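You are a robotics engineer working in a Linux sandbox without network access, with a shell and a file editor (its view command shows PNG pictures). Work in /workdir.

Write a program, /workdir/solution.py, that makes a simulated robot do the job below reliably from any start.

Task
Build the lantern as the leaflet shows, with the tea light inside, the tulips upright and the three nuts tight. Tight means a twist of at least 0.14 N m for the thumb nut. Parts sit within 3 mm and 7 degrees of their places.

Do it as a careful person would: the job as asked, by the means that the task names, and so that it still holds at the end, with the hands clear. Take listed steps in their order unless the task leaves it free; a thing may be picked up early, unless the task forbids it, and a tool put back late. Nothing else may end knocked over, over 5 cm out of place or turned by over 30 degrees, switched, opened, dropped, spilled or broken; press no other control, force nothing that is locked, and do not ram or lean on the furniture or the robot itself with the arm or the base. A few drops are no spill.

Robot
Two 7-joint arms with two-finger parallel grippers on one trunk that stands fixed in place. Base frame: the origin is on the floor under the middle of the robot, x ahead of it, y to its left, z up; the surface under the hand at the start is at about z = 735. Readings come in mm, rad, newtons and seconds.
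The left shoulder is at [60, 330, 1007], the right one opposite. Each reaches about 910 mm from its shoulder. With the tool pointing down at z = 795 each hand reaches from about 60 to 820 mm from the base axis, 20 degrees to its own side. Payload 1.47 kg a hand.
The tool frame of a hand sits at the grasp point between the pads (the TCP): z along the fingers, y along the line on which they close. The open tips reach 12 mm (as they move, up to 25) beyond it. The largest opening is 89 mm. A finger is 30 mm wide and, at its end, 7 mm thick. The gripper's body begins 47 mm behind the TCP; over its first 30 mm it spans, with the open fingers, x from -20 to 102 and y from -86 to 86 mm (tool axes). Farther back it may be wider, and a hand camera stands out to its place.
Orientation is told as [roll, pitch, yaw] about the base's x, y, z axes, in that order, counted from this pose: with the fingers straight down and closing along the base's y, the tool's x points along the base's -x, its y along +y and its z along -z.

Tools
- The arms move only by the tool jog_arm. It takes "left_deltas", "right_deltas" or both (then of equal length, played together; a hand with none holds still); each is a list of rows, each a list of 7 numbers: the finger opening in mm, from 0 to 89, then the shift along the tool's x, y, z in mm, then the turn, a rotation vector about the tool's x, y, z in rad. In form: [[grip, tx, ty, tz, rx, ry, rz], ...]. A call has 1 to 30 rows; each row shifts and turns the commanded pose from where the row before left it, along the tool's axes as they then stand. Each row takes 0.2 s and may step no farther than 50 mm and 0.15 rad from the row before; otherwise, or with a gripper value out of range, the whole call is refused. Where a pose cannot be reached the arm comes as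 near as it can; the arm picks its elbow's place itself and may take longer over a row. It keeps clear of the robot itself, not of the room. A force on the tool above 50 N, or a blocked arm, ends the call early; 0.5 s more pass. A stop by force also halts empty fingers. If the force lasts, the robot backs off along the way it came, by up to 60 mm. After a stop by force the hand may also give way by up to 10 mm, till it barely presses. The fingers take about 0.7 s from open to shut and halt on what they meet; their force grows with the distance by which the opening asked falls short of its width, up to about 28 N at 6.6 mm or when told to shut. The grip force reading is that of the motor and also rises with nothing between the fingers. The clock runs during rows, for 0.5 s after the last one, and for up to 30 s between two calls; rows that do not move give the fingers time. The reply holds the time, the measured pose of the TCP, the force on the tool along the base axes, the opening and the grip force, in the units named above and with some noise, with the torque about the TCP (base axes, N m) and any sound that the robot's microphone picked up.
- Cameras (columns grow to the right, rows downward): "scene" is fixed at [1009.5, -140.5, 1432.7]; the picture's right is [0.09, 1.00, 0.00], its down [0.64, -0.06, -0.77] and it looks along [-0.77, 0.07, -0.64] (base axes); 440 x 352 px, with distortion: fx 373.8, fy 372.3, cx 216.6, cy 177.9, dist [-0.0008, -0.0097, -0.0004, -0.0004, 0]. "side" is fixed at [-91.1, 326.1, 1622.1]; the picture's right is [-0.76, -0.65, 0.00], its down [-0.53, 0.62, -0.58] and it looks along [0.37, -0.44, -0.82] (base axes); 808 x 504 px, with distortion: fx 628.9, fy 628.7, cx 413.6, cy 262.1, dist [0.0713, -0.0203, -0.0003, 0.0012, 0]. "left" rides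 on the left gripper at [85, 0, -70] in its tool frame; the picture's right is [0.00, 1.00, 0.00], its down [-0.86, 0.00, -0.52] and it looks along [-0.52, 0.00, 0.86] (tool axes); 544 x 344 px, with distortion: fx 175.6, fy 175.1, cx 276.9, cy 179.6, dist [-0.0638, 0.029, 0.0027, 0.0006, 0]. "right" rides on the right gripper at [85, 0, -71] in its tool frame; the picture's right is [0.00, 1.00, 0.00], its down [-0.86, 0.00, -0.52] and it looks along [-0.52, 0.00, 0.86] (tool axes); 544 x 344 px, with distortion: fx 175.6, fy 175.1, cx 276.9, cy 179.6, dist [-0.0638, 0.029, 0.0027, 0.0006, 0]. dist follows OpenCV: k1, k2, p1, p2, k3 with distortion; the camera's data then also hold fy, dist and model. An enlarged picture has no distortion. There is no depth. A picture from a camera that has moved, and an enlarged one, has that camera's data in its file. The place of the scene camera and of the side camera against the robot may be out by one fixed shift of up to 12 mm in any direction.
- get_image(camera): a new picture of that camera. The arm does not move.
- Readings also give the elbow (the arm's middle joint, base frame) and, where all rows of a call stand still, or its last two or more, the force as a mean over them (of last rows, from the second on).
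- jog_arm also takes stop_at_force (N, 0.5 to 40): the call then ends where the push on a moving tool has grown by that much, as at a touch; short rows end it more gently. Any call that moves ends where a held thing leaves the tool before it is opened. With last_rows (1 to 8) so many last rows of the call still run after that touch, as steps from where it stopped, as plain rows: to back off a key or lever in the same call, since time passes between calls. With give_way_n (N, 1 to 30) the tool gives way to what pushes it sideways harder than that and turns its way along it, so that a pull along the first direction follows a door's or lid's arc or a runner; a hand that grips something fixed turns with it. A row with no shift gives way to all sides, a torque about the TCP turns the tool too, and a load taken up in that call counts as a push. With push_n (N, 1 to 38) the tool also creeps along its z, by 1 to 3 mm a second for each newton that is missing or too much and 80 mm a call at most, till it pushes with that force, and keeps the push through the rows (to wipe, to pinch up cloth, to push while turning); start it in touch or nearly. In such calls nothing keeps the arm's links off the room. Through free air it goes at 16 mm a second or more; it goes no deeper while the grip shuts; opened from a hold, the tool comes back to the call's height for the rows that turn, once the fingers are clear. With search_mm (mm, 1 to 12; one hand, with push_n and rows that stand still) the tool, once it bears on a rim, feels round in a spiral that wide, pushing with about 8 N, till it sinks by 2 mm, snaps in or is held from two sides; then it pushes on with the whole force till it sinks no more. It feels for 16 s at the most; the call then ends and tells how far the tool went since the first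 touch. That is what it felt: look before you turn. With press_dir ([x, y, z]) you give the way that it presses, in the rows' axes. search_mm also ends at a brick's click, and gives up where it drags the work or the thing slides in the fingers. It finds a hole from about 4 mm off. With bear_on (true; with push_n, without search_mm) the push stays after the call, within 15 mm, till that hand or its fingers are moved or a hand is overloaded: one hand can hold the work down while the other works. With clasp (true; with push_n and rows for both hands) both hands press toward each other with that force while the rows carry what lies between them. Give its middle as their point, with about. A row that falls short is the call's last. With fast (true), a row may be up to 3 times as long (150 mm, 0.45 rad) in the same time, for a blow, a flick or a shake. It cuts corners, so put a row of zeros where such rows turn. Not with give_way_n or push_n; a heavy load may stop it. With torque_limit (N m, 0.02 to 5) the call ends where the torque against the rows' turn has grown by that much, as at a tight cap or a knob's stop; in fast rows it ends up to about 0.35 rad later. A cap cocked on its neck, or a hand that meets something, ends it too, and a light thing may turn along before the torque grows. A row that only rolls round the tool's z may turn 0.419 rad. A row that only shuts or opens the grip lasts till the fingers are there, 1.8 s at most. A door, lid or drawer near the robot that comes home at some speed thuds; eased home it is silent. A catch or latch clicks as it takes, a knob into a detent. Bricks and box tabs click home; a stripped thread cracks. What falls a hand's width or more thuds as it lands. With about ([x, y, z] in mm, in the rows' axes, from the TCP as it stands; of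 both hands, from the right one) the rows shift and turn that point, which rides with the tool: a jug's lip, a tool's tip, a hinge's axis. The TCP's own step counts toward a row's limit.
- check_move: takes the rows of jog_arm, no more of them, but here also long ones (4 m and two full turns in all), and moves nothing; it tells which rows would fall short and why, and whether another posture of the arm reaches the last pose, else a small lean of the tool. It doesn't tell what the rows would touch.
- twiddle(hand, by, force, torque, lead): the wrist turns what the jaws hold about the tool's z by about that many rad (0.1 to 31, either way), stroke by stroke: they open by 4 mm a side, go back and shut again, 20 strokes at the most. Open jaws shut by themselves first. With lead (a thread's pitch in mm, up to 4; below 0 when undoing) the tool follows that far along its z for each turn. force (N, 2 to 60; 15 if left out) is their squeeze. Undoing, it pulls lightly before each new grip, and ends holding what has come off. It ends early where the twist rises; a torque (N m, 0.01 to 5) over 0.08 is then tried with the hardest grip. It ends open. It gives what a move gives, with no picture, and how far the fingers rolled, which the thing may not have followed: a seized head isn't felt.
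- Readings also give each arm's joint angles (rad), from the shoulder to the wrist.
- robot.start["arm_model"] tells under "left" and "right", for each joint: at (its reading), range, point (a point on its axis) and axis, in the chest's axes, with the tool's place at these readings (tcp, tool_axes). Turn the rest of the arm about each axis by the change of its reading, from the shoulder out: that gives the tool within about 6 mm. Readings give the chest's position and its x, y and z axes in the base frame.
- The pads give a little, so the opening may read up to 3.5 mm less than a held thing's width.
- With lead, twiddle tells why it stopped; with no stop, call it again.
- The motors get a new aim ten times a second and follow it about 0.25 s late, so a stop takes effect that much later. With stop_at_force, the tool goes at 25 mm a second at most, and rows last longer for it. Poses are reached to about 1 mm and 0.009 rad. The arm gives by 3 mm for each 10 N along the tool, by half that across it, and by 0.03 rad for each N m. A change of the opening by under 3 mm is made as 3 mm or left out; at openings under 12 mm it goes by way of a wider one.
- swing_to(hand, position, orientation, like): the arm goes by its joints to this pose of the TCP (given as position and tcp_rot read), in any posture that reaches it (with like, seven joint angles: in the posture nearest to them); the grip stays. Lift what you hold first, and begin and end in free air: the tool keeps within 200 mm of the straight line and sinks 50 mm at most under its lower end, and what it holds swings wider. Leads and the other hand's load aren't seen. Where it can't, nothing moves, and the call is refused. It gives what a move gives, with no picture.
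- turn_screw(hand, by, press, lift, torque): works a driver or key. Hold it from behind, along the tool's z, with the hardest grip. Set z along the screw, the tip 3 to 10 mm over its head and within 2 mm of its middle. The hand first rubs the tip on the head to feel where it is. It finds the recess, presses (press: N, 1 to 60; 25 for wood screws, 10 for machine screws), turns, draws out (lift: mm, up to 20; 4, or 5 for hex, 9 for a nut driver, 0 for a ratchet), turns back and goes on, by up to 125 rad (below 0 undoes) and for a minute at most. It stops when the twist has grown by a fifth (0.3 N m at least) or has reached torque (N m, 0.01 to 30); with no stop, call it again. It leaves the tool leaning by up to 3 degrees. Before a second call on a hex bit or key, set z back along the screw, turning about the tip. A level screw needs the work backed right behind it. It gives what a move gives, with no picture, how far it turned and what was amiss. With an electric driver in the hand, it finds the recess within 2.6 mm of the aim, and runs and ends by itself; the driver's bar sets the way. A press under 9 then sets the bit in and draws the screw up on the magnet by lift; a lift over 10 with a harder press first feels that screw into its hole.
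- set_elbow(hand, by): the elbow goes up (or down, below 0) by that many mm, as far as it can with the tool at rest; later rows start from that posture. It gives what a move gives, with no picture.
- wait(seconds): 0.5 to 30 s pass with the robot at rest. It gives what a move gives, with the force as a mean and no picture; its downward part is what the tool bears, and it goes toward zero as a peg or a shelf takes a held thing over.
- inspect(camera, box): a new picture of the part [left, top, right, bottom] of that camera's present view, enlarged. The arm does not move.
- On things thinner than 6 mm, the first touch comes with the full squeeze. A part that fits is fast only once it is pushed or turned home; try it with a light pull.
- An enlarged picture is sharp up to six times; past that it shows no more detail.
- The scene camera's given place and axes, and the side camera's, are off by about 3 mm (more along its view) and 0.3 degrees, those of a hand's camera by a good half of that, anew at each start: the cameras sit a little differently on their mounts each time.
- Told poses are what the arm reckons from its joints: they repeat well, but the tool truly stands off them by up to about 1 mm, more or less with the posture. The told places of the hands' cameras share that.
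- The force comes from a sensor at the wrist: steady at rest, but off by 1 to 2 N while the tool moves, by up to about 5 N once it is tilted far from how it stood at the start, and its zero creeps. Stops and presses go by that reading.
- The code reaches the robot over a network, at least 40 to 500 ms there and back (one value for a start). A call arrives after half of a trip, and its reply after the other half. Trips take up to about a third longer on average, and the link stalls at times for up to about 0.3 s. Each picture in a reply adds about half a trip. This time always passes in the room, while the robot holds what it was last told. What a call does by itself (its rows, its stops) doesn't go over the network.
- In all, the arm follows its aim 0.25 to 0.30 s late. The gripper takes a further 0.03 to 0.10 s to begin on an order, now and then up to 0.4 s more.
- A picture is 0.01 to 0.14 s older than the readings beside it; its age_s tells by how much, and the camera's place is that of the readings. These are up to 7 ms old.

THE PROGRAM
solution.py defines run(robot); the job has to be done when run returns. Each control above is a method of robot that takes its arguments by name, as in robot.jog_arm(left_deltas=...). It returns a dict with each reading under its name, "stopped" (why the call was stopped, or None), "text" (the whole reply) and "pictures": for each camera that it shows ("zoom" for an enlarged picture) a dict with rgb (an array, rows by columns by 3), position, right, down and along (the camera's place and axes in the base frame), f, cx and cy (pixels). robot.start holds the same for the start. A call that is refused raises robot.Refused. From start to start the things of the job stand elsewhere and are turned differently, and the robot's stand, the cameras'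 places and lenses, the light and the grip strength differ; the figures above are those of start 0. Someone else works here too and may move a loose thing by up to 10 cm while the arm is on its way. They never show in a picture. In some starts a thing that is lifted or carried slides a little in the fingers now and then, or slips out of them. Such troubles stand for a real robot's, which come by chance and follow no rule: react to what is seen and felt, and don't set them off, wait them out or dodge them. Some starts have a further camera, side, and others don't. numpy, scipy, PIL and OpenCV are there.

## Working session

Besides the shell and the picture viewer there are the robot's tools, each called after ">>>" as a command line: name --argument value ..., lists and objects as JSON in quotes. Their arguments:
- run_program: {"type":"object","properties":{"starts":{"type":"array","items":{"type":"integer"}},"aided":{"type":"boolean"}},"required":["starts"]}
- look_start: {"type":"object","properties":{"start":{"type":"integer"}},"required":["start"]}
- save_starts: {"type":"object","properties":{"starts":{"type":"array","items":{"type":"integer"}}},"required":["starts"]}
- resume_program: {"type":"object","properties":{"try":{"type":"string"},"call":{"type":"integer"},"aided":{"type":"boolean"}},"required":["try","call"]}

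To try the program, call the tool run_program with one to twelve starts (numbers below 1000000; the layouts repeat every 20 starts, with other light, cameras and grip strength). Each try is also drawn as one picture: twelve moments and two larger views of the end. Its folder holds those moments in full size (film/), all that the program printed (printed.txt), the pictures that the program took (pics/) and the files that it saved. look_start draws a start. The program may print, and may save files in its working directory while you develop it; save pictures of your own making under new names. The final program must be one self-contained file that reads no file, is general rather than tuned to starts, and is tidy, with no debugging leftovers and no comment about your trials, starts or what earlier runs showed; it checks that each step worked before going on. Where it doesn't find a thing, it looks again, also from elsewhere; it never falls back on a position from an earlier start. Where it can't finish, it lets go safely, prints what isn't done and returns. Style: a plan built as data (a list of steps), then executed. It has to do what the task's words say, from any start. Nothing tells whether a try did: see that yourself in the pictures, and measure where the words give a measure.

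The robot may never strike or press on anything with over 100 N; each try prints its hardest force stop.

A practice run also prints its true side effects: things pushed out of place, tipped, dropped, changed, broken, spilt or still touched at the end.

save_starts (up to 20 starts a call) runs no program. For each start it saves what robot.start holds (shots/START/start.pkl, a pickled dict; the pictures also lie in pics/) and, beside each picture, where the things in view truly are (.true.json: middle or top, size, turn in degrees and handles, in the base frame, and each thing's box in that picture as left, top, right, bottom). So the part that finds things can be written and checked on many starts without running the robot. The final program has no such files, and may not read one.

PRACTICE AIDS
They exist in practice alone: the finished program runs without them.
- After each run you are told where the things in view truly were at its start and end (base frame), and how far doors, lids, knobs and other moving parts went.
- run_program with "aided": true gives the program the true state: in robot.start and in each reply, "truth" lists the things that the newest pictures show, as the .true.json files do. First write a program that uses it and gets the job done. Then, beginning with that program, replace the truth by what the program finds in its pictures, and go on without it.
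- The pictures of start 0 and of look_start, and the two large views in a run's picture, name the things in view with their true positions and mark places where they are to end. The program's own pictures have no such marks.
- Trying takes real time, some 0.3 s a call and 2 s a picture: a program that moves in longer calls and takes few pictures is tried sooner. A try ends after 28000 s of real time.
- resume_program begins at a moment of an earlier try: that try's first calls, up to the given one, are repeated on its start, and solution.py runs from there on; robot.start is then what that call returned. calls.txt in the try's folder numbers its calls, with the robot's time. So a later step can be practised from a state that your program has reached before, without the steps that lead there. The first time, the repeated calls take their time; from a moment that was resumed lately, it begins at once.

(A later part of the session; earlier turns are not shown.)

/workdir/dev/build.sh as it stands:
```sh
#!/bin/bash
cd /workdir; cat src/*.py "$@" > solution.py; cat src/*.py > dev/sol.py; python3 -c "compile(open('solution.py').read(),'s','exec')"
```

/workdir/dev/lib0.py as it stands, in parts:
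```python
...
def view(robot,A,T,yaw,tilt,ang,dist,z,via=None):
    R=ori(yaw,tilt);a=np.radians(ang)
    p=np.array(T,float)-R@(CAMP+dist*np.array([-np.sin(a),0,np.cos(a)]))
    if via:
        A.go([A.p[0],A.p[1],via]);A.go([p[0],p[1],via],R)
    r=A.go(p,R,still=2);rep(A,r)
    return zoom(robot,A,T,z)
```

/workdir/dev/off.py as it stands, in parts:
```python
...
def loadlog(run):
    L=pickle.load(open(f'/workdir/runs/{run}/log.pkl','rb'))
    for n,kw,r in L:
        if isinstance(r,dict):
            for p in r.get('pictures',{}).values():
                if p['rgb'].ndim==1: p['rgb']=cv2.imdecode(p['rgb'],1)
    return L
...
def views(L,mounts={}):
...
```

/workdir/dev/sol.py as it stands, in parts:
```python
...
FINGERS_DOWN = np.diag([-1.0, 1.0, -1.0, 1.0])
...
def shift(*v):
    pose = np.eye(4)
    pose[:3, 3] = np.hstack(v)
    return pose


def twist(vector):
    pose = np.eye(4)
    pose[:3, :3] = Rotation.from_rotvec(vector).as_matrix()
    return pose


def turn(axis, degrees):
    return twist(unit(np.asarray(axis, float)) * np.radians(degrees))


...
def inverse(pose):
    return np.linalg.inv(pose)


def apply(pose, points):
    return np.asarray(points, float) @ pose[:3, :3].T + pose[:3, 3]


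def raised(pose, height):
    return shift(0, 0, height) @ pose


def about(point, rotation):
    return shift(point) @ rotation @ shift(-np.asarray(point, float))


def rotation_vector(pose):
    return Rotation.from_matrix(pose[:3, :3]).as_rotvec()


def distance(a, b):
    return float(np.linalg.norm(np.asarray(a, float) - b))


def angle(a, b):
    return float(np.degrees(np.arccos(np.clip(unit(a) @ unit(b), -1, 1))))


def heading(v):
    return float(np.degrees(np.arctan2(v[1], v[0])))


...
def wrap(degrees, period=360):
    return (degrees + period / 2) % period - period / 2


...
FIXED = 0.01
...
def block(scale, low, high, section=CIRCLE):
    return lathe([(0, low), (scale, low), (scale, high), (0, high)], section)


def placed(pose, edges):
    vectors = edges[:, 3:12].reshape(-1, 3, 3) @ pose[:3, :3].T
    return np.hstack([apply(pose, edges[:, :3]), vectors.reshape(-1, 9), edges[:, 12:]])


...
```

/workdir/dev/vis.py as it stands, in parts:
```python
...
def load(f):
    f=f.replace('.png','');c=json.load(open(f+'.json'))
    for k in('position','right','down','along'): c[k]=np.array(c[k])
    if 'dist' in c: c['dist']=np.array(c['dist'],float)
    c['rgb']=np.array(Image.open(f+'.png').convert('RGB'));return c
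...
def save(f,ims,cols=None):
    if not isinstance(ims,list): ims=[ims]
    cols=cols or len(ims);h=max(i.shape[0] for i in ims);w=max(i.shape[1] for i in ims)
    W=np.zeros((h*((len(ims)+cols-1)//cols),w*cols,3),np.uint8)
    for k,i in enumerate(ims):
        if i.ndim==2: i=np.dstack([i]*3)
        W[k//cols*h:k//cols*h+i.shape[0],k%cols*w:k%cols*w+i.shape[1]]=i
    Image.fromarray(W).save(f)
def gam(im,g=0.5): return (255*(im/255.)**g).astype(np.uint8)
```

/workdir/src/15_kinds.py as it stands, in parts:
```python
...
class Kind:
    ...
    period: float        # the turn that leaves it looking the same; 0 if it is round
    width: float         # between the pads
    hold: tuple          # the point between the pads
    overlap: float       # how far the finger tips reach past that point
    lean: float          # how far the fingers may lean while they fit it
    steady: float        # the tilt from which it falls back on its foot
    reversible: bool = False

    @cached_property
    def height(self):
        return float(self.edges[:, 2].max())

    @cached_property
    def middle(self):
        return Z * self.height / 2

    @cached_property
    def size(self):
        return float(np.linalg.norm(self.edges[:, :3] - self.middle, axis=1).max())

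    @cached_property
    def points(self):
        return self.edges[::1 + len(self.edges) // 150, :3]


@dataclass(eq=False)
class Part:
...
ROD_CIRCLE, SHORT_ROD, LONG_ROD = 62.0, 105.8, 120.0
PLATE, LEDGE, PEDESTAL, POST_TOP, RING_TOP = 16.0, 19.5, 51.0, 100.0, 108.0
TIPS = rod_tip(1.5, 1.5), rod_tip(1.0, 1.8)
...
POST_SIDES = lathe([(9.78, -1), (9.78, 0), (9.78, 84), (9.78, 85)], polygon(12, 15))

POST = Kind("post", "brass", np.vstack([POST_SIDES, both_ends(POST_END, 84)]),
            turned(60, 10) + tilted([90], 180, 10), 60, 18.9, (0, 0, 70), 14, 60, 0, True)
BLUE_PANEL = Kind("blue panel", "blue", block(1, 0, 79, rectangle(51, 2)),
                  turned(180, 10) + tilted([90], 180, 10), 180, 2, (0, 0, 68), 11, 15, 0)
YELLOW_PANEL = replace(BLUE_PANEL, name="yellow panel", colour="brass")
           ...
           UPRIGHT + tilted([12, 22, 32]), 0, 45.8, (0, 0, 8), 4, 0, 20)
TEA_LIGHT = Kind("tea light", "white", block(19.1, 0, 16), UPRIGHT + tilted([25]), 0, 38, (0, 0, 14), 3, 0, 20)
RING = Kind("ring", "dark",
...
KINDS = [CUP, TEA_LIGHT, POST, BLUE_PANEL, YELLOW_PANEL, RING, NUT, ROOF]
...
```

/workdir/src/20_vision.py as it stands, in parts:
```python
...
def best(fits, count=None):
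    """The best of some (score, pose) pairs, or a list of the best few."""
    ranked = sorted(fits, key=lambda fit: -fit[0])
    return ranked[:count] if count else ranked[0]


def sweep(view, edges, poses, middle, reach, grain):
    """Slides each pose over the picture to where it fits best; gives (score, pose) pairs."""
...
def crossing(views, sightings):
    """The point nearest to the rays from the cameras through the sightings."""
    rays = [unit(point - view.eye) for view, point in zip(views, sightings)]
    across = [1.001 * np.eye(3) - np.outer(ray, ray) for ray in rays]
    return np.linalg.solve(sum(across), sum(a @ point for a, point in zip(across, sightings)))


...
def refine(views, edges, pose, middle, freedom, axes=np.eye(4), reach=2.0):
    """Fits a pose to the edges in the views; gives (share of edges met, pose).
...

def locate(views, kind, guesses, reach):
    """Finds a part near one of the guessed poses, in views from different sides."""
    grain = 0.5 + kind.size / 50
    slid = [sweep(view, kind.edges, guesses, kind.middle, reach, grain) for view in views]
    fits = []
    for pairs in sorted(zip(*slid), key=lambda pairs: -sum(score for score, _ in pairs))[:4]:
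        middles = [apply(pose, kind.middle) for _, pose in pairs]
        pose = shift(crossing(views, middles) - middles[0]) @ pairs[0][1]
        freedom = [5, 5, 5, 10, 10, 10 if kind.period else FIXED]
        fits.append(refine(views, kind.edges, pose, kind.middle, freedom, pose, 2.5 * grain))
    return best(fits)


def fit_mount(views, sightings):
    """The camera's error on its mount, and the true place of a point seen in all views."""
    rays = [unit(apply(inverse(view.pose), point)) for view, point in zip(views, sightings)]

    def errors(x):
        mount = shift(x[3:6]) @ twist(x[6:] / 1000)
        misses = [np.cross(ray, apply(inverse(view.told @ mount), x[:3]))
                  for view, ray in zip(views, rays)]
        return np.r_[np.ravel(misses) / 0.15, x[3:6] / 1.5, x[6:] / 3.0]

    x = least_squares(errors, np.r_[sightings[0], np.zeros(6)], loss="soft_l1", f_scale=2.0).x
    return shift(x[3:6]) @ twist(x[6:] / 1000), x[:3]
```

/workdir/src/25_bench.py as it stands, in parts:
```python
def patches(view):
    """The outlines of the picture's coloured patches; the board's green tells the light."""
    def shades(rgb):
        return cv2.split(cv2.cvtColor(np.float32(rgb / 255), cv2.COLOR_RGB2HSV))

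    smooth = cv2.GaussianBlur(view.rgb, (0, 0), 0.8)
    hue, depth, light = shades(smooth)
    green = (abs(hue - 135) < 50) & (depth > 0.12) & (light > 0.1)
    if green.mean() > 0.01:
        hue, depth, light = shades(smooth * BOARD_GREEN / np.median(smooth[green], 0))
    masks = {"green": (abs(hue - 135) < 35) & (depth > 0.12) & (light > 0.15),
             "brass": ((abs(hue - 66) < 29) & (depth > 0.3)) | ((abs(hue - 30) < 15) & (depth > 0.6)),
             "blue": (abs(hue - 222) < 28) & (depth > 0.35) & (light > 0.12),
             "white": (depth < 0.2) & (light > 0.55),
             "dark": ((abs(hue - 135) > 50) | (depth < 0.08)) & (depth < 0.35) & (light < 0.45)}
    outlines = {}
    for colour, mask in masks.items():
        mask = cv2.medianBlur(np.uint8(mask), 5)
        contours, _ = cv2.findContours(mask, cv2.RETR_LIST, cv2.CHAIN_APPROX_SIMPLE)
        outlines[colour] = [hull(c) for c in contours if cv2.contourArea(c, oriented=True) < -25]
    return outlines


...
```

>>> run_program --starts '[1,4]' --aided true

```text
start 1: the program crashed; ended at 743 s after 468 calls; force stops 0; side effects: none; picture: runs/013_start1/film.png
truly, at the start (base frame, mm): candle cup middle [234.0, -27.0, 753.0], turned 178.0 degrees; tea light middle [302.0, 166.0, 757.0], turned -24.0 degrees; corner post middle [280.0, 228.0, 789.0], turned -90.0 degrees; corner post middle [300.0, 278.0, 789.0], turned -90.0 degrees; corner post middle [365.0, 228.0, 789.0], turned -90.0 degrees; corner post middle [385.0, 278.0, 789.0], turned -90.0 degrees; corner post middle [450.0, 228.0, 789.0], turned -90.0 degrees; corner post middle [470.0, 278.0, 789.0], turned -90.0 degrees; blue tulip panel middle [286.0, 348.0, 786.0], turned -90.0 degrees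; yellow tulip panel middle [306.0, 428.0, 786.0], turned -90.0 degrees; blue tulip panel middle [391.0, 428.0, 786.0], turned -90.0 degrees; yellow tulip panel middle [371.0, 348.0, 786.0], turned -90.0 degrees; blue tulip panel middle [456.0, 348.0, 786.0], turned -90.0 degrees; yellow tulip panel middle [476.0, 428.0, 786.0], turned -90.0 degrees; top ring middle [430.0, -97.0, 751.0], turned -90.0 degrees; lantern roof middle [405.0, -237.0, 772.0], turned -90.0 degrees
truly, at the end (base frame, mm): candle cup middle [420.0, 97.0, 805.0], turned 150.0 degrees; tea light middle [421.0, 97.0, 811.0], turned -23.0 degrees; corner post middle [366.0, 67.0, 889.0], turned -96.0 degrees; corner post middle [400.0, 112.0, 772.0], turned 127.0 degrees; corner post middle [366.0, 128.0, 805.0], turned -90.0 degrees; corner post middle [385.0, 278.0, 789.0], turned -90.0 degrees; corner post middle [420.0, 160.0, 805.0], turned 148.0 degrees; corner post middle [366.0, 66.0, 805.0], turned -150.0 degrees; blue tulip panel middle [287.0, 348.0, 786.0], turned -90.0 degrees; yellow tulip panel middle [307.0, 428.0, 786.0], turned -90.0 degrees; blue tulip panel middle [392.0, 428.0, 786.0], turned -90.0 degrees; yellow tulip panel middle [372.0, 348.0, 786.0], turned -90.0 degrees; blue tulip panel middle [457.0, 348.0, 786.0], turned -90.0 degrees; yellow tulip panel middle [477.0, 428.0, 786.0], turned -90.0 degrees; top ring middle [430.0, -97.0, 751.0], turned -90.0 degrees; lantern roof middle [405.0, -237.0, 772.0], turned -90.0 degrees
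ngers did not get hold of it
tea light in the cup: it does not go down into its place
REFUSED swing_to it found no way there; nothing moved
tea light in the cup: the arm cannot swing there (it found no way there; nothing moved)
REFUSED swing_to it found no way there; nothing moved
tea light in the cup: the arm cannot swing there (it found no way there; nothing moved)
REFUSED swing_to it found no way there; nothing moved
tea light in the cup: the arm cannot swing there (it found no way there; nothing moved)
REFUSED swing_to it found no way there; nothing moved
tea light in the cup: the arm cannot swing there (it found no way there; nothing moved)
REFUSED swing_to it found no way there; nothing moved
tea light in the cup: the arm cannot swing there (it found no way there; nothing moved)
not done: tea light in the cup
post 3: it does not go down into its place
post 3: it does not go down into its place
post 3: the arm fell short
Traceback (most recent call last):
  File "solution.py", line 1172, in carry_out
    if self.attempt(step):
       ~~~~~~~~~~~~^^^^^^
  File "solution.py", line 1159, in attempt
    self.lower(hand, raised(move.goal, step.thread) @ inverse(held), step.entry)
    ~~~~~~~~~~^^^^^^^^^^^^^^^^^^^^^^^^^^^^^^^^^^^^^^^^^^^^^^^^^^^^^^^^^^^^^^^^^^
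  File "solution.py", line 1122, in lower
    hand.settle(raised(tool, entry + 5))
    ~~~~~~~~~~~^^^^^^^^^^^^^^^^^^^^^^^^^
  File "solution.py", line 785, in settle
    self.move(pose)
    ~~~~~~~~~^^^^^^
  File "solution.py", line 739, in move
    raise Trouble(stopped or "the arm fell short")
<run_path>.Trouble: the arm fell short

During handling of the above exception, another exception occurred:

Traceback (most recent call last):
  File "solution.py", line 1256, in run
    try: _run(R)
         ~~~~^^^
  File "solution.py", line 1219, in run
    if not builder.carry_out(step):
           ~~~~~~~~~~~~~~~~~^^^^^^
  File "solution.py", line 1177, in carry_out
    self.let_go(self.hand)
    ~~~~~~~~~~~^^^^^^^^^^^
  File "solution.py", line 1105, in let_go
    hand.move(hand.aim @ shift(0, 0, -30), pace=15)
    ~~~~~~~~~^^^^^^^^^^^^^^^^^^^^^^^^^^^^^^^^^^^^^^
  File "solution.py", line 739, in move
    raise Trouble(stopped or "the arm fell short")
<run_path>.Trouble: the arm fell short

start 4: the program crashed; ended at 547 s after 340 calls; force stops 0; side effects: none; picture: runs/013_start4/film.png
truly, at the start (base frame, mm): candle cup middle [430.0, -102.0, 753.0], turned -90.0 degrees; tea light middle [401.0, 83.0, 757.0], turned -94.0 degrees; corner post middle [430.0, 178.0, 789.0], turned -90.0 degrees; corner post middle [450.0, 228.0, 789.0], turned -90.0 degrees; corner post middle [515.0, 178.0, 789.0], turned -90.0 degrees; corner post middle [535.0, 228.0, 789.0], turned -90.0 degrees; corner post middle [600.0, 178.0, 789.0], turned -90.0 degrees; corner post middle [620.0, 228.0, 789.0], turned -90.0 degrees; blue tulip panel middle [436.0, 298.0, 786.0], turned -90.0 degrees; yellow tulip panel middle [456.0, 378.0, 786.0], turned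 -90.0 degrees; blue tulip panel middle [541.0, 378.0, 786.0], turned -90.0 degrees; yellow tulip panel middle [521.0, 298.0, 786.0], turned -90.0 degrees; blue tulip panel middle [606.0, 298.0, 786.0], turned -90.0 degrees; yellow tulip panel middle [626.0, 378.0, 786.0], turned -90.0 degrees; top ring middle [604.0, -130.0, 751.0], turned 172.0 degrees; lantern roof middle [600.0, -343.0, 772.0], turned -38.0 degrees
truly, at the end (base frame, mm): candle cup middle [571.0, 47.0, 805.0], turned -67.0 degrees; tea light middle [401.0, 83.0, 757.0], turned -94.0 degrees; corner post middle [430.0, 178.0, 789.0], turned -90.0 degrees; corner post middle [570.0, 109.0, 889.0], turned -93.0 degrees; corner post middle [570.0, 110.0, 805.0], turned -91.0 degrees; corner post middle [555.0, 195.0, 757.0], turned -131.0 degrees; corner post middle [600.0, 178.0, 789.0], turned -95.0 degrees; corner post middle [620.0, 228.0, 789.0], turned -90.0 degrees; blue tulip panel middle [436.0, 298.0, 786.0], turned -90.0 degrees; yellow tulip panel middle [456.0, 378.0, 786.0], turned -90.0 degrees; blue tulip panel middle [541.0, 378.0, 786.0], turned -90.0 degrees; yellow tulip panel middle [521.0, 298.0, 786.0], turned -90.0 degrees; blue tulip panel middle [606.0, 298.0, 786.0], turned -90.0 degrees; yellow tulip panel middle [626.0, 378.0, 786.0], turned -90.0 degrees; top ring middle [604.0, -130.0, 751.0], turned 172.0 degrees; lantern roof middle [600.0, -343.0, 772.0], turned -38.0 degrees
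tea light in the cup: no tea light is to be seen
not done: tea light in the cup
post 1: it does not go down into its place
post 1: it does not go down into its place
post 1: the arm fell short
Traceback (most recent call last):
  File "solution.py", line 1172, in carry_out
    if self.attempt(step):
       ~~~~~~~~~~~~^^^^^^
  File "solution.py", line 1159, in attempt
    self.lower(hand, raised(move.goal, step.thread) @ inverse(held), step.entry)
    ~~~~~~~~~~^^^^^^^^^^^^^^^^^^^^^^^^^^^^^^^^^^^^^^^^^^^^^^^^^^^^^^^^^^^^^^^^^^
  File "solution.py", line 1122, in lower
    hand.settle(raised(tool, entry + 5))
    ~~~~~~~~~~~^^^^^^^^^^^^^^^^^^^^^^^^^
  File "solution.py", line 785, in settle
    self.move(pose)
    ~~~~~~~~~^^^^^^
  File "solution.py", line 739, in move
    raise Trouble(stopped or "the arm fell short")
<run_path>.Trouble: the arm fell short

During handling of the above exception, another exception occurred:

Traceback (most recent call last):
  File "solution.py", line 1256, in run
    try: _run(R)
         ~~~~^^^
  File "solution.py", line 1219, in run
    if not builder.carry_out(step):
           ~~~~~~~~~~~~~~~~~^^^^^^
  File "solution.py", line 1177, in carry_out
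    self.let_go(self.hand)
    ~~~~~~~~~~~^^^^^^^^^^^
  File "solution.py", line 1105, in let_go
    hand.move(hand.aim @ shift(0, 0, -30), pace=15)
    ~~~~~~~~~^^^^^^^^^^^^^^^^^^^^^^^^^^^^^^^^^^^^^^
  File "solution.py", line 739, in move
    raise Trouble(stopped or "the arm fell short")
<run_path>.Trouble: the arm fell short
```

```bash
cd /workdir; grep -v ' rod ' runs/013_start1/out.txt | cut -c1-330 | head -90 | grep -v -e REFUSED -e 'cannot swing'; echo; grep -v ' rod ' runs/013_start4/out.txt | cut -c1-250 | head -36
```

```text
50 calib left [-0.9 1.0 -2.7] [-1.3 4.5 0.5] <[420.4 98.7 746.8] tilt0.0@164 yaw90.0> [0.1 0.1 0.2 0.1 0.1 0.1]
93 calib right [1.7 0.6 -0.5] [-1.4 -0.3 -3.0] <[420.5 98.5 746.2] tilt0.0@164 yaw90.0> [0.1 0.1 0.2 0.1 0.3 0.0]
107 stock ((ring 0.24 [139.0 567.0 738.0]) (yellow panel 0.52 [374.0 349.0 786.0]) (blue panel 0.48 [393.0 428.0 786.0]) (blue panel 0.47 [240.0 358.0 747.0]) (yellow panel 0.46 [477.0 429.0 786.0]) (yellow panel 0.43 [310.0 428.0 786.0]) (blue panel 0.38 [457.0 348.0 786.0]) (yellow panel 0.15 [351.0 275.0 786.0]) (post 0.52 [4
107 == cup on the pedestal
113 measure cup 0.39 <[232.5 -26.2 750.4] tilt10.0@-13 yaw89.6> moved [-1.5 1.0 -0.2]
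119 last look 0.23 [-0.1 -1.0 0.0] tool <[237.1 -27.3 777.1] yaw93 lean-3/10>
122 grip 10.10 [0.0 0.1 0.4]
122 TROUBLE the fingers did not get hold of it None <[237.1 -26.9 777.7] yaw93 lean-3/10>
127 == cup on the pedestal
133 measure cup 0.23 <[219.9 -26.9 748.5] tilt21.1@163 yaw-107.9> moved [-15.7 0.2 -2.3]
139 measure cup 0.05 <[303.7 354.2 700.7] tilt23.4@-20 yaw71.7> moved [1.2 13.7 -56.6]
149 measure cup 0.06 <[303.2 343.5 720.4] tilt23.4@3 yaw90.5> moved [-0.1 3.4 -36.8]
160 measure cup 0.40 <[218.8 -26.9 744.0] tilt23.6@179 yaw-90.2> moved [-1.4 -1.1 -0.0]
165 last look 0.54 [0.0 0.0 0.2] tool <[213.0 -32.4 771.1] yaw316 lean-16/16>
168 grip 45.10 [0.0 0.5 0.2]
170 in hand 0.48 [0.1 0.4 -0.4] [-0.1 -0.0 -0.0] 45.10 [-0.2 0.5 0.2]
172 rest <[296.3 -26.8 746.2] tilt0.0@0 yaw-90.0> tool <[296.3 -34.8 774.4] yaw270 lean0/0>
178 == cup on the pedestal
184 measure cup 0.46 <[297.1 -25.2 747.7] tilt0.6@140 yaw0.0> moved [0.7 1.6 1.5]
190 last look 0.42 [-0.2 -1.0 -0.2] tool <[297.0 -25.2 774.8] yaw90 lean-0/-0>
193 grip 45.10 [0.3 0.2 -0.2]
195 in hand 0.59 [0.3 -0.4 1.0] [-0.0 0.1 0.0] 45.10 [0.3 0.2 -0.2]
200 in hand 0.59 [0.2 -0.4 1.0] [-0.0 0.1 0.0] 45.10 [0.0 0.2 -0.1]
203 lower True [-0.1 0.5 1.4] [-0.1 0.3 0.9]
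212 check cup 0.56 [0.2 0.6 0.3] [0.2 -0.1 0.0]
212 == tea light in the cup
218 measure tea light 0.51 <[302.3 166.8 749.6] tilt1.1@88 yaw-0.0> moved [3.8 2.7 3.5]
223 last look 0.59 [-0.3 0.1 0.2] tool <[302.3 167.0 784.6] yaw105 lean-0/0>
226 grip 37.20 [-0.2 0.1 0.5]
228 in hand 0.56 [-0.2 -0.3 -0.1] [0.0 -0.0 0.0] 37.20 [-0.3 0.3 0.4]
233 in hand 0.50 [-0.1 -0.2 0.1] [0.0 -0.1 0.0] 37.20 [-0.2 0.1 -0.2]
236 lower True [-0.1 -0.5 4.4] [0.0 0.2 0.7]
237 search stopped in row 8 (left hand): it sank and bears again, or is held from two sides; the commanded pose is now the measured one [-2.7 1.0 4.8] [1.3 -0.1 -0.3]
238 lower True [-2.7 0.8 4.6] [-0.1 0.2 0.9]
239 search None [-1.6 2.2 3.9] [-3.4 -7.4 6.6]
240 lower True [-1.7 2.3 4.1] [-0.2 0.0 0.6]
241 search None [-1.6 3.1 3.9] [-1.7 -2.9 5.7]
242 lower True [-1.8 3.2 3.9] [0.4 -2.7 0.3]
243 search stopped in row 8 (left hand): it sank and bears again, or is held from two sides; the commanded pose is now the measured one [-0.1 -0.3 3.8] [-0.6 -0.2 0.6]
243 TROUBLE it does not go down into its place stopped in row 8 (left hand): it sank and bears again, or is held from two sides; the commanded pose is now the measured one <[420.3 98.5 838.2] yaw101 lean1/-1>
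248 == tea light in the cup
254 measure tea light 0.07 <[199.0 20.6 740.4] tilt26.2@-102 yaw-16.8> moved [-17.4 -3.4 -9.2]
260 measure tea light 0.08 <[199.2 46.2 744.2] tilt24.6@-98 yaw-16.3> moved [-18.1 -1.8 -7.5]
268 == tea light in the cup
276 == tea light in the cup
284 == tea light in the cup
292 == tea light in the cup
300 == post 1
306 measure post 0.43 <[450.2 229.2 746.3] tilt0.3@-92 yaw55.2> moved [0.3 -0.2 0.1]
311 last look 0.38 [-0.1 -0.1 -0.1] tool <[450.2 228.8 827.3] yaw205 lean-0/-0>
314 grip 19.10 [-0.3 -0.4 0.0]
316 in hand 0.38 [-0.4 0.1 0.0] [-0.1 -0.0 0.1] 19.10 [-0.3 -0.2 0.0]
321 in hand 0.29 [-0.2 -0.6 -0.5] [-0.0 0.1 -0.2] 19.10 [-0.3 -0.1 -1.3]
325 lower True [-0.3 -0.6 -0.6] [-0.5 -0.2 -0.6]
334 check post 0.69 [-0.6 0.3 -0.7] [0.0 0.0 3.1]
334 == post 2
340 measure post 0.42 <[365.2 228.2 746.3] tilt0.5@93 yaw0.1> moved [-0.0 -0.3 0.1]
345 last look 0.42 [0.1 0.1 -0.0] tool <[365.2 228.8 827.3] yaw90 lean-0/-0>
348 grip 18.90 [0.0 -0.2 0.1]
350 in hand 0.49 [0.1 0.1 -0.1] [-0.2 0.0 0.1] 18.90 [-0.1 0.0 0.0]
355 in hand 0.55 [-0.1 0.1 0.1] [-0.2 -0.0 0.1] 18.90 [-0.2 -0.4 -1.5]
358 lower True [0.0 -0.3 87.5] [-0.9 0.1 0.1]
359 search None [-0.2 -0.1 7.2] [-2.8 1.6 -0.7]
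360 lower True [-0.1 0.2 -0.6] [-0.9 0.0 -0.7]
369 check post 0.87 [0.2 0.4 -0.6] [0.1 0.0 0.3]
369 == post 3
375 measure post 0.42 <[470.2 277.7 746.6] tilt0.7@93 yaw0.1> moved [-0.3 -0.5 0.5]
380 last look 0.48 [-0.1 0.3 -0.0] tool <[470.2 278.5 827.6] yaw150 lean0/-0>
383 grip 18.90 [-0.5 -0.2 -0.3]
385 in hand 0.56 [-0.1 -0.8 0.1] [0.0 -0.0 -0.1] 18.90 [-0.6 0.1 0.0]
390 in hand 0.33 [-0.2 -0.2 0.1] [-0.1 -0.0 0.0] 18.90 [-0.4 -0.1 -1.3]
397 lower True [0.8 -0.2 105.5] [-0.7 -0.2 0.4]
398 search stopped in row 8 (left hand): it sank and bears again, or is held from two sides; the commanded pose is now the measured one [0.3 -0.4 92.5] [-0.7 0.1 0.1]
399 lower True [0.2 -0.4 91.8] [-0.7 -0.2 -1.2]
400 search None [-0.1 -0.5 12.7] [-0.9 -0.2 -1.5]
401 lower True [0.1 -0.6 2.7] [-0.9 0.1 -0.2]
402 search stopped in row 8 (left hand): it sank and bears again, or is held from two sides; the commanded pose is now the measured one [-1.1 -0.8 2.5] [-0.6 -0.5 0.2]
403 lower True [-1.1 -0.8 2.5] [-0.6 0.1 0.4]
404 search None [-0.7 -1.1 2.1] [6.2 0.4 2.3]
404 TROUBLE it does not go down into its place None <[366.0 66.6 845.7] yaw90 lean1/-0>

50 calib left [-0.7 -0.7 -0.4] [1.3 0.2 -1.4] <[570.0 48.7 746.6] tilt0.0@136 yaw90.1> [0.1 0.1 0.1 0.1 0.1 0.1]
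93 calib right [-0.4 2.1 1.5] [-0.1 0.1 0.4] <[570.3 49.1 746.0] tilt0.0@136 yaw90.2> [0.0 0.2 0.1 0.2 0.2 0.2]
107 stock ((ring 0.13 [302.0 544.0 738.0]) (yellow panel 0.47 [628.0 378.0 785.0]) (blue panel 0.46 [385.0 298.0 747.0]) (yellow panel 0.46 [524.0 298.0 785.0]) (yellow panel 0.44 [459.0 378.0 785.0]) (blue panel 0.43 [542.0 378.0 785.0]) (blue panel
107 == cup on the pedestal
113 measure cup 0.43 <[430.3 -101.4 746.6] tilt3.3@26 yaw125.9> moved [-1.3 2.4 -7.1]
118 last look 0.63 [-0.6 -0.4 0.1] tool <[430.7 -101.2 773.7] yaw246 lean0/-0>
121 grip 45.50 [0.0 0.2 0.3]
123 in hand 0.63 [-0.3 0.3 -0.6] [0.0 -0.1 0.0] 45.50 [-0.1 0.1 0.1]
128 in hand 0.63 [-0.3 0.6 -0.6] [-0.0 -0.0 -0.0] 45.50 [-0.2 -0.2 -0.6]
131 lower True [0.3 0.2 1.4] [-0.2 0.1 0.4]
140 check cup 0.41 [-0.1 -0.1 0.2] [0.0 1.2 0.0]
140 == tea light in the cup
146 measure tea light 0.06 <[353.2 -5.9 743.2] tilt26.1@-122 yaw-35.3> moved [-12.6 3.2 -6.2]
153 measure tea light 0.06 <[352.8 242.9 737.7] tilt25.1@121 yaw-144.8> moved [-13.9 0.2 -11.1]
159 measure tea light 0.06 <[374.6 186.3 793.7] tilt29.3@128 yaw-143.5> moved [1.2 5.9 47.7]
165 measure tea light 0.09 <[383.2 123.3 726.8] tilt24.2@-2 yaw89.6> moved [6.5 1.9 -24.1]
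175 measure tea light 0.08 <[353.4 -13.8 736.4] tilt25.4@-128 yaw-36.5> moved [-10.9 -6.2 -10.0]
181 measure tea light 0.05 <[389.5 188.1 736.5] tilt27.0@72 yaw162.1> moved [12.0 3.6 -14.0]
187 measure tea light 0.10 <[381.1 116.6 739.2] tilt23.6@41 yaw126.9> moved [7.8 -9.7 -9.5]
193 measure tea light 0.05 <[382.9 261.5 740.2] tilt24.0@35 yaw125.9> moved [6.4 11.2 -10.3]
213 measure tea light 0.09 <[350.9 339.1 749.5] tilt22.5@-76 yaw17.4> moved [-4.7 -5.3 2.9]
219 measure tea light 0.06 <[382.4 256.6 730.2] tilt26.2@-36 yaw53.9> moved [-0.9 13.2 -20.3]
230 measure tea light 0.05 <[627.2 -404.8 725.2] tilt25.2@-27 yaw70.5> moved [-11.9 -1.1 -16.9]
239 TROUBLE no tea light is to be seen None <[472.6 328.7 1075.7] yaw180 lean-0/-0>
243 == post 1
249 measure post 0.42 <[515.2 177.6 746.2] tilt0.8@99 yaw54.4> moved [1.0 -0.3 0.2]
254 last look 0.36 [-0.2 0.2 -0.1] tool <[515.1 178.6 827.1] yaw144 lean0/-0>
257 grip 19.10 [-0.3 0.0 0.2]
259 in hand 0.33 [-0.4 -0.4 0.1] [-0.1 -0.0 0.1] 19.10 [-0.2 0.0 0.2]
264 in hand 0.27 [-0.0 -0.4 0.1] [-0.1 -0.0 -0.1] 18.70 [0.1 0.2 -1.0]
269 lower True [1.2 -0.3 104.6] [-0.1 0.3 -1.3]
270 search None [0.4 -0.3 24.8] [0.1 0.2 -0.9]
271 lower True [0.6 -0.2 15.0] [0.0 0.1 0.1]
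272 search None [-1.0 0.3 14.4] [-3.1 1.9 8.0]
273 lower True [-1.4 0.1 13.5] [0.1 0.2 0.2]
274 search stopped in row 8 (left hand): it sank and bears again, or is held from two sides; the commanded pose is now the measured one [-1.5 0.5 13.3] [1.3 -0.4 1.1]
```

```bash
cd /workdir; cat > /tmp/a.py <<'E'
from off import *
ims=[]
for s,ks in((1,(110,113,119,385,390)),(4,(259,264,246))):
    L=loadlog(f'013_start{s}');V=views(L)
    ims+=[gam(V[k].rgb,.7) for k in ks]
    for i in range(len(L)-5,len(L)):
        n,kw,r=L[i];print(i,n,r.get('left_position'),r.get('left_force'),r['stopped'],[l for l in r['text'].split('\n') if 'short' in l])
    for k in ks[:2] if s==4 else ks[3:]: print(k,L[k-1][2]['left_position'],[(t['centre'],t['tilt']) for t in L[k][2]['truth'] if t['name']=='corner post' and distance(t['centre'],L[k-1][2]['left_position'])<70])
    d={}
    t0=0
    for n,kw,r in L:
        if isinstance(r,dict) and 'clock' in r:
            key=n+('/'+','.join(k for k in kw if 'deltas' not in k) if n=='jog_arm' else '');d.setdefault(key,[]).append(r['clock']-t0);t0=r['clock']
    print({k:(len(v),round(sum(v))) for k,v in d.items()})
save('/tmp/m.png',[cv2.resize(i,None,fx=.8,fy=.8,interpolation=cv2.INTER_AREA) for i in ims],4)
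E
dev/py /tmp/a.py; tail -1 runs/013_start1/out.txt
```

```text
464 wait [367.0, 67.6, 973.3] [0.0, 3.6, 0.9] None []
465 inspect None None None []
466 jog_arm [369.2, 70.2, 961.2] [-2.6, 13.6, 15.9] None []
467 jog_arm [369.9, 71.9, 961.5] [-0.1, 0.0, -0.2] None []
468 jog_arm [367.1, 67.7, 983.2] [-0.2, -0.3, -0.4] None []
385 [470.0, 278.0, 827.4] [([470.0, 278.0, 789.0], 0)]
390 [367.0, 68.1, 972.0] [([367.0, 68.0, 931.0], 0)]
{'start': (1, 0), 'swing_to': (97, 238), 'jog_arm/': (111, 158), 'wait': (106, 128), 'jog_arm/stop_at_force': (27, 56), 'jog_arm/push_n,search_mm,press_dir': (13, 165)}
336 wait [573.2, 117.7, 972.6] [1.0, 9.7, 1.5] None []
337 inspect None None None []
338 jog_arm [572.7, 117.1, 957.5] [1.3, 18.1, 8.3] None []
339 jog_arm [573.6, 120.6, 957.7] [0.3, 0.1, 0.5] None []
340 jog_arm [567.1, 103.6, 982.4] [0.2, -0.1, 0.5] None []
259 [515.3, 178.9, 827.4] [([515.0, 179.0, 789.0], 0), ([535.0, 228.0, 789.0], 0)]
264 [570.2, 110.7, 972.7] [([571.0, 110.0, 919.0], 1)]
{'start': (1, 0), 'swing_to': (88, 227), 'jog_arm/': (56, 85), 'wait': (86, 106), 'jog_arm/stop_at_force': (13, 25), 'jog_arm/push_n,search_mm,press_dir': (8, 105)}
468 cpu 26.33
```

View /tmp/m.png

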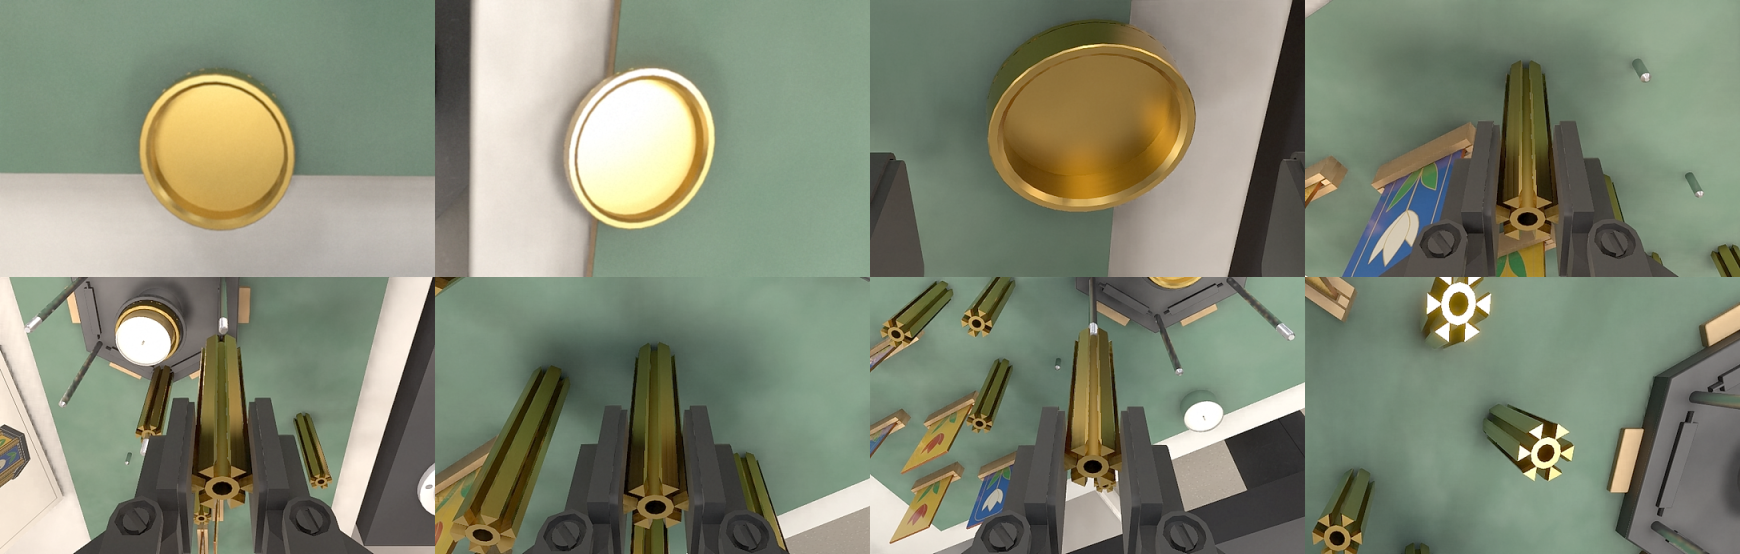

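```bash
cd /workdir && python3 - <<'E'
s=open('src/20_vision.py').read()
i=s.index('def locate');j=s.index('def fit_mount')
s=s[:i]+'''def match(views, kind, guesses, reach, grain):
    slid = [sweep(view, kind.edges, guesses, kind.middle, reach, grain) for view in views]
    fits = []
    for pairs in sorted(zip(*slid), key=lambda pairs: -sum(score for score, _ in pairs))[:5]:
        middles = [apply(pose, kind.middle) for _, pose in pairs]
        pose = shift(crossing(views, middles) - middles[0]) @ pairs[0][1]
        freedom = [5, 5, 5, 10, 10, 10 if kind.period else FIXED]
        fits.append(refine(views, kind.edges, pose, kind.middle, freedom, pose, 2 * grain))
    return best(fits)


def locate(views, kind, guesses, reach):
    """Finds a part near one of the guessed poses in views from two sides: (score, pose)."""
    rough = match(views, kind, guesses, reach, 0.4 + kind.size / 80)
    steps = np.array([-2, -1, 0, 1, 2]) * 1.3 / kind.size
    rolls = np.array([-1, 0, 1]) / kind.radius if kind.period else [0]
    nudged = [rough[1] @ about(kind.middle, twist(nudge)) for nudge in product(steps, steps, rolls)]
    return best([rough, match(views, kind, nudged, 3, 0.35)])


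def locate_held(view, kind, pose):
    """Finds a held part that may have slid down or pivoted between the pads: (score, pose)."""
    closing, pivot = view.tool[:3, 1], apply(pose, kind.hold)
    changes = list(product(np.arange(-4, kind.bite, 0.7), np.arange(-8, 9) * 45 / kind.size))
    guesses = [raised(about(pivot, turn(closing, tip)) @ pose, -slide) for slide, tip in changes]
    slid = sweep(view, kind.marks, guesses, kind.middle, 1.0, 0.4)
    fits = [(score - 0.004 * abs(tip), pose) for (score, pose), (_, tip) in zip(slid, changes)]
    freedom = [0.5, 0.5, 2, 0.3, 0.5, 2 if kind.period else FIXED]
    return best(refine([view], kind.marks, guess, kind.middle, freedom, view.tool, 0.8)
                for _, guess in best(fits, 4))


'''+s[j:]
open('src/20_vision.py','w').write(s)
s=open('src/15_kinds.py').read()
s=s.replace('''    @cached_property
    def size''','''    @cached_property
    def radius(self):
        return float(np.linalg.norm(self.edges[:, :2], axis=1).max())

    @cached_property
    def bite(self):
        return self.height - self.hold[2] + self.overlap

    @cached_property
    def marks(self):
        """The edges that tell how it sits in the fingers; of a sheet, only its corners do."""
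        if self.width > 5:
            return self.edges
        corners = self.edges[abs(self.edges[:, 4]) > 1]
        return np.vstack([self.edges[::12]] + [placed(shift(0, y, 0), corners) for y in np.linspace(-0.4, 0.4, 9)])

    @cached_property
    def size''')
s=s.replace('np.vstack([POST_SIDES, both','np.vstack([POST_SIDES[abs(POST_SIDES[:, 5]) < 0.1], POST_SIDES[::8], both').replace('(0, 0, 70), 14,','(0, 0, 60), 14,').replace('(0, 0, 68), 11,','(0, 0, 55), 12,').replace('block(19.1, 0, 16)','block(19.1, 0, 18.5)').replace('38, (0, 0, 14), 3,','38, (0, 0, 14), 2.5,').replace('19.5, 51.0,','19.5, 52.0,')
open('src/15_kinds.py','w').write(s)
s=open('src/25_bench.py').read()
s=s.replace('''    masks = {''','''    even = cv2.morphologyEx(light, cv2.MORPH_GRADIENT, np.ones((3, 3))) < 0.08
    masks = {''').replace('(light > 0.55),','(light > 0.55) & even,').replace('cv2.medianBlur(np.uint8(mask), 5)','cv2.medianBlur(np.uint8(mask), 3 if colour == "white" else 5)')
open('src/25_bench.py','w').write(s)
E
dev/build.sh dev/rec.py; cat >> dev/off.py <<'E'
NM={'candle cup':'cup','tea light':'tea light','corner post':'post','blue tulip panel':'blue panel','yellow tulip panel':'yellow panel','top ring':'ring','lantern roof':'roof'}
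K={k.name:k for k in KINDS}
sol.log=lambda *a,**k:None
def outlines(run): return open(f'/workdir/runs/{run}/out.txt').read().split('\n')
def mounts(run):
    import re
    M={}
    for l in outlines(run):
        if ' calib ' in l:
            a,b=[np.array(x.split(),float) for x in re.findall(r'\[(.*?)\]',l)[:2]];M[l.split()[2]]=shift(a)@twist(b/1000)
    return M
def truth(L,i,name,p):
    c=[t for t in L[i][2].get('truth',[]) if NM.get(t['name'])==name]
    return min(c,key=lambda t:distance(t['centre'],p)) if c else dict(centre=p,tilt=0,yaw=0)
E
cat > /tmp/a.py <<'E'
from off import *
import re
for run in('013_start1','013_start4'):
    L=loadlog(run);V=views(L,mounts(run));ks=sorted(V)
    for l in outlines(run):
        m=re.match(r'(\d+) measure (.*?) (0\.\d+) <\[(.*?)\]',l)
        if m and float(m[3])>.2:
            i=int(m[1]);kind=K[m[2]];vs=[V[ks[ks.index(i)-1]],V[i]];T=truth(L,i,kind.name,np.array(m[4].split(),float));c=T['centre']+np.array([3,-2,3]);t=time.time()
            sc,p=locate(vs,kind,[shift(c)@a@shift(-kind.middle) for a in kind.attitudes],8+kind.size/3)
            print(i,kind.name,m[3],round(sc,2),apply(p,kind.middle)-T['centre'],f"tilt{angle(p[:3,2],Z):.1f}/{T['tilt']} yaw{wrap(heading(p[:3,0]),60):.1f} {time.time()-t:.1f}s")
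    for i,(tag,(name,held,mount)) in pickle.load(open(f'runs/{run}/keep.pkl','rb')).items():
        v=V[i];kind=K[name];t=time.time()
        if kind is TEA_LIGHT: held=held@shift(0,0,-2.5)
        sc,p=locate_held(v,kind,v.tool@held);seen=inverse(v.tool)@p
        print('  held',i,name,round(sc,2),seen[:3,3]-held[:3,3],np.degrees(rotation_vector(seen@inverse(held))),f'{time.time()-t:.1f}s')
m=shift(-.76,1.18,-2.53)@twist(np.array([-1,2.89,2.72])/1000)
L=loadlog('010_start1');V=views(L,{'left':m})
for i in(190,193,211,214,238,241,265,268,285,288,305,308,332,335):
    v=V[i];held=shift(0,0,81.7)@FINGERS_DOWN;sc,p=locate_held(v,BLUE_PANEL,raised(v.tool@held,5));seen=inverse(v.tool)@p
    print('  panel',i,round(sc,2),seen[:3,3]-held[:3,3],np.degrees(rotation_vector(seen@inverse(held))))
E
dev/py /tmp/a.py
```

```text
113 cup 0.39 0.66 [0.05 0.25 0.17] tilt1.1/0 yaw-0.0 1.0s
133 cup 0.23 0.48 [0.37 1.32 0.35] tilt24.6/25 yaw29.7 1.0s
160 cup 0.40 0.46 [ 0.42  0.33 -0.04] tilt22.4/25 yaw-13.6 1.0s
184 cup 0.46 0.48 [-0.    0.74  0.72] tilt2.0/0 yaw-0.0 1.0s
218 tea light 0.51 0.57 [ 0.3   1.02 -0.4 ] tilt0.3/0 yaw0.0 0.5s
306 post 0.43 0.76 [ 0.1   0.59 -0.62] tilt0.2/0 yaw0.1 0.5s
340 post 0.42 0.72 [ 0.15  0.82 -0.65] tilt0.2/0 yaw0.1 0.5s
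375 post 0.42 0.76 [-0.07  1.04 -0.29] tilt0.5/0 yaw0.0 0.5s
415 post 0.41 0.69 [ 0.3   0.76 -0.85] tilt0.1/0 yaw0.2 0.4s
450 post 0.38 0.54 [ 0.49  0.55 -0.8 ] tilt0.5/0 yaw0.3 0.4s
  held 170 cup 0.55 [ 0.85  0.46 -1.03] [-0.09 -0.04 -0.  ] 0.3s
  held 195 cup 0.61 [ 0.3  -0.42  1.03] [-0.03 -0.05  0.  ] 0.4s
  held 200 cup 0.61 [ 0.22 -0.34  1.  ] [-0.02  0.    0.  ] 0.4s
  held 228 tea light 0.65 [-0.43 -0.28  0.06] [ 0.05 -0.25 -0.  ] 0.2s
  held 233 tea light 0.56 [-0.02 -0.27 -0.03] [ 0.05 -0.05  0.  ] 0.2s
  held 316 post 0.77 [-0.96 -0.03  0.19] [-0.02 -0.2  -4.31] 0.7s
  held 321 post 0.72 [-0.51 -0.33 -0.47] [-0.06  0.06 -3.81] 0.7s
  held 350 post 0.74 [-0.44  0.17  0.06] [-0.21 -0.18  0.16] 0.7s
  held 355 post 0.75 [-0.45  0.14  0.15] [-0.24 -0.15  0.2 ] 0.7s
  held 385 post 0.77 [-0.59 -0.85  0.27] [ 0.08 -0.17  0.03] 0.7s
  held 390 post 0.73 [-0.5  -0.17  3.06] [-0.12 -0.07  0.12] 0.7s
  held 425 post 0.76 [ 0.    0.04 -0.48] [-0.32 -0.07  0.65] 0.6s
  held 430 post 0.72 [ 0.89 -0.43  0.16] [-0.02  0.01  0.47] 0.6s
  held 460 post 0.7 [-0.11  0.13 -0.56] [-0.15 -0.04  3.17] 0.7s
  held 465 post 0.23 [-3.35 -0.33 11.75] [ 0.05 -4.16  0.66] 0.7s
113 cup 0.43 0.61 [ 0.57  0.83 -0.35] tilt0.2/0 yaw12.0 0.9s
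249 post 0.42 0.68 [-0.11  1.27 -0.75] tilt0.7/0 yaw0.0 0.4s
287 post 0.41 0.7 [-0.4   0.81 -0.57] tilt0.5/0 yaw0.0 0.4s
322 post 0.38 0.66 [-0.15  0.17 -0.51] tilt0.4/0 yaw-0.1 0.4s
  held 123 cup 0.62 [ 0.03  0.31 -0.87] [ 0.03  0.04 -0.  ] 0.3s
  held 128 cup 0.65 [-0.18  0.66 -0.76] [-0.   -0.02  0.  ] 0.3s
  held 259 post 0.78 [-1.87 -0.53  0.28] [-0.02 -0.88 -4.07] 0.6s
  held 264 post 0.67 [-0.92 -0.28 16.26] [-0.31  0.01  0.69] 0.7s
  held 297 post 0.71 [-0.08 -0.64  0.16] [ 0.06 -0.03 -4.86] 0.6s
  held 302 post 0.75 [-0.54 -0.68  0.91] [ 0.13 -0.13 -4.44] 0.6s
  held 332 post 0.48 [-0.6   0.01  0.43] [ 0.17 -0.05 -0.07] 0.7s
  held 337 post 0.39 [-9.26 -0.51 -0.42] [ 0.12 -8.36  0.26] 0.7s
  panel 190 0.48 [-6.35 -0.88 20.42] [ 0.04 -7.67  0.18]
  panel 193 0.48 [-0.1  -0.59 19.81] [ 0.14  0.95 -0.31]
  panel 211 0.91 [-2.34  0.27 -6.72] [-0.05 -1.98 -0.47]
  panel 214 0.9 [ 0.48 -0.5  -5.68] [-0.16 -0.    0.2 ]
  panel 238 0.85 [ 2.78 -0.9  -0.1 ] [0.3  1.92 0.06]
  panel 241 0.95 [-1.9  -0.25 -2.84] [-0.16 -1.89  0.44]
  panel 265 0.86 [ 3.24 -0.96  4.19] [ 0.38  3.81 -0.13]
  panel 268 0.89 [5.6  0.54 4.8 ] [-0.16  5.72 -0.53]
  panel 285 0.83 [-1.8  -0.83 -2.95] [ 0.18 -1.91  0.39]
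  panel 288 0.97 [7.33 0.41 4.34] [-0.04  6.71 -0.51]
  panel 305 0.84 [ 1.41 -0.55 -0.56] [ 0.24  0.97 -0.  ]
  panel 308 0.92 [ 0.97 -0.42  0.66] [-0.24  0.97 -0.05]
  panel 332 0.88 [ 6.85 -0.75  7.23] [0.18 7.65 0.05]
  panel 335 0.96 [-2.74  0.48 -1.56] [-0.2  -1.94 -0.77]
```

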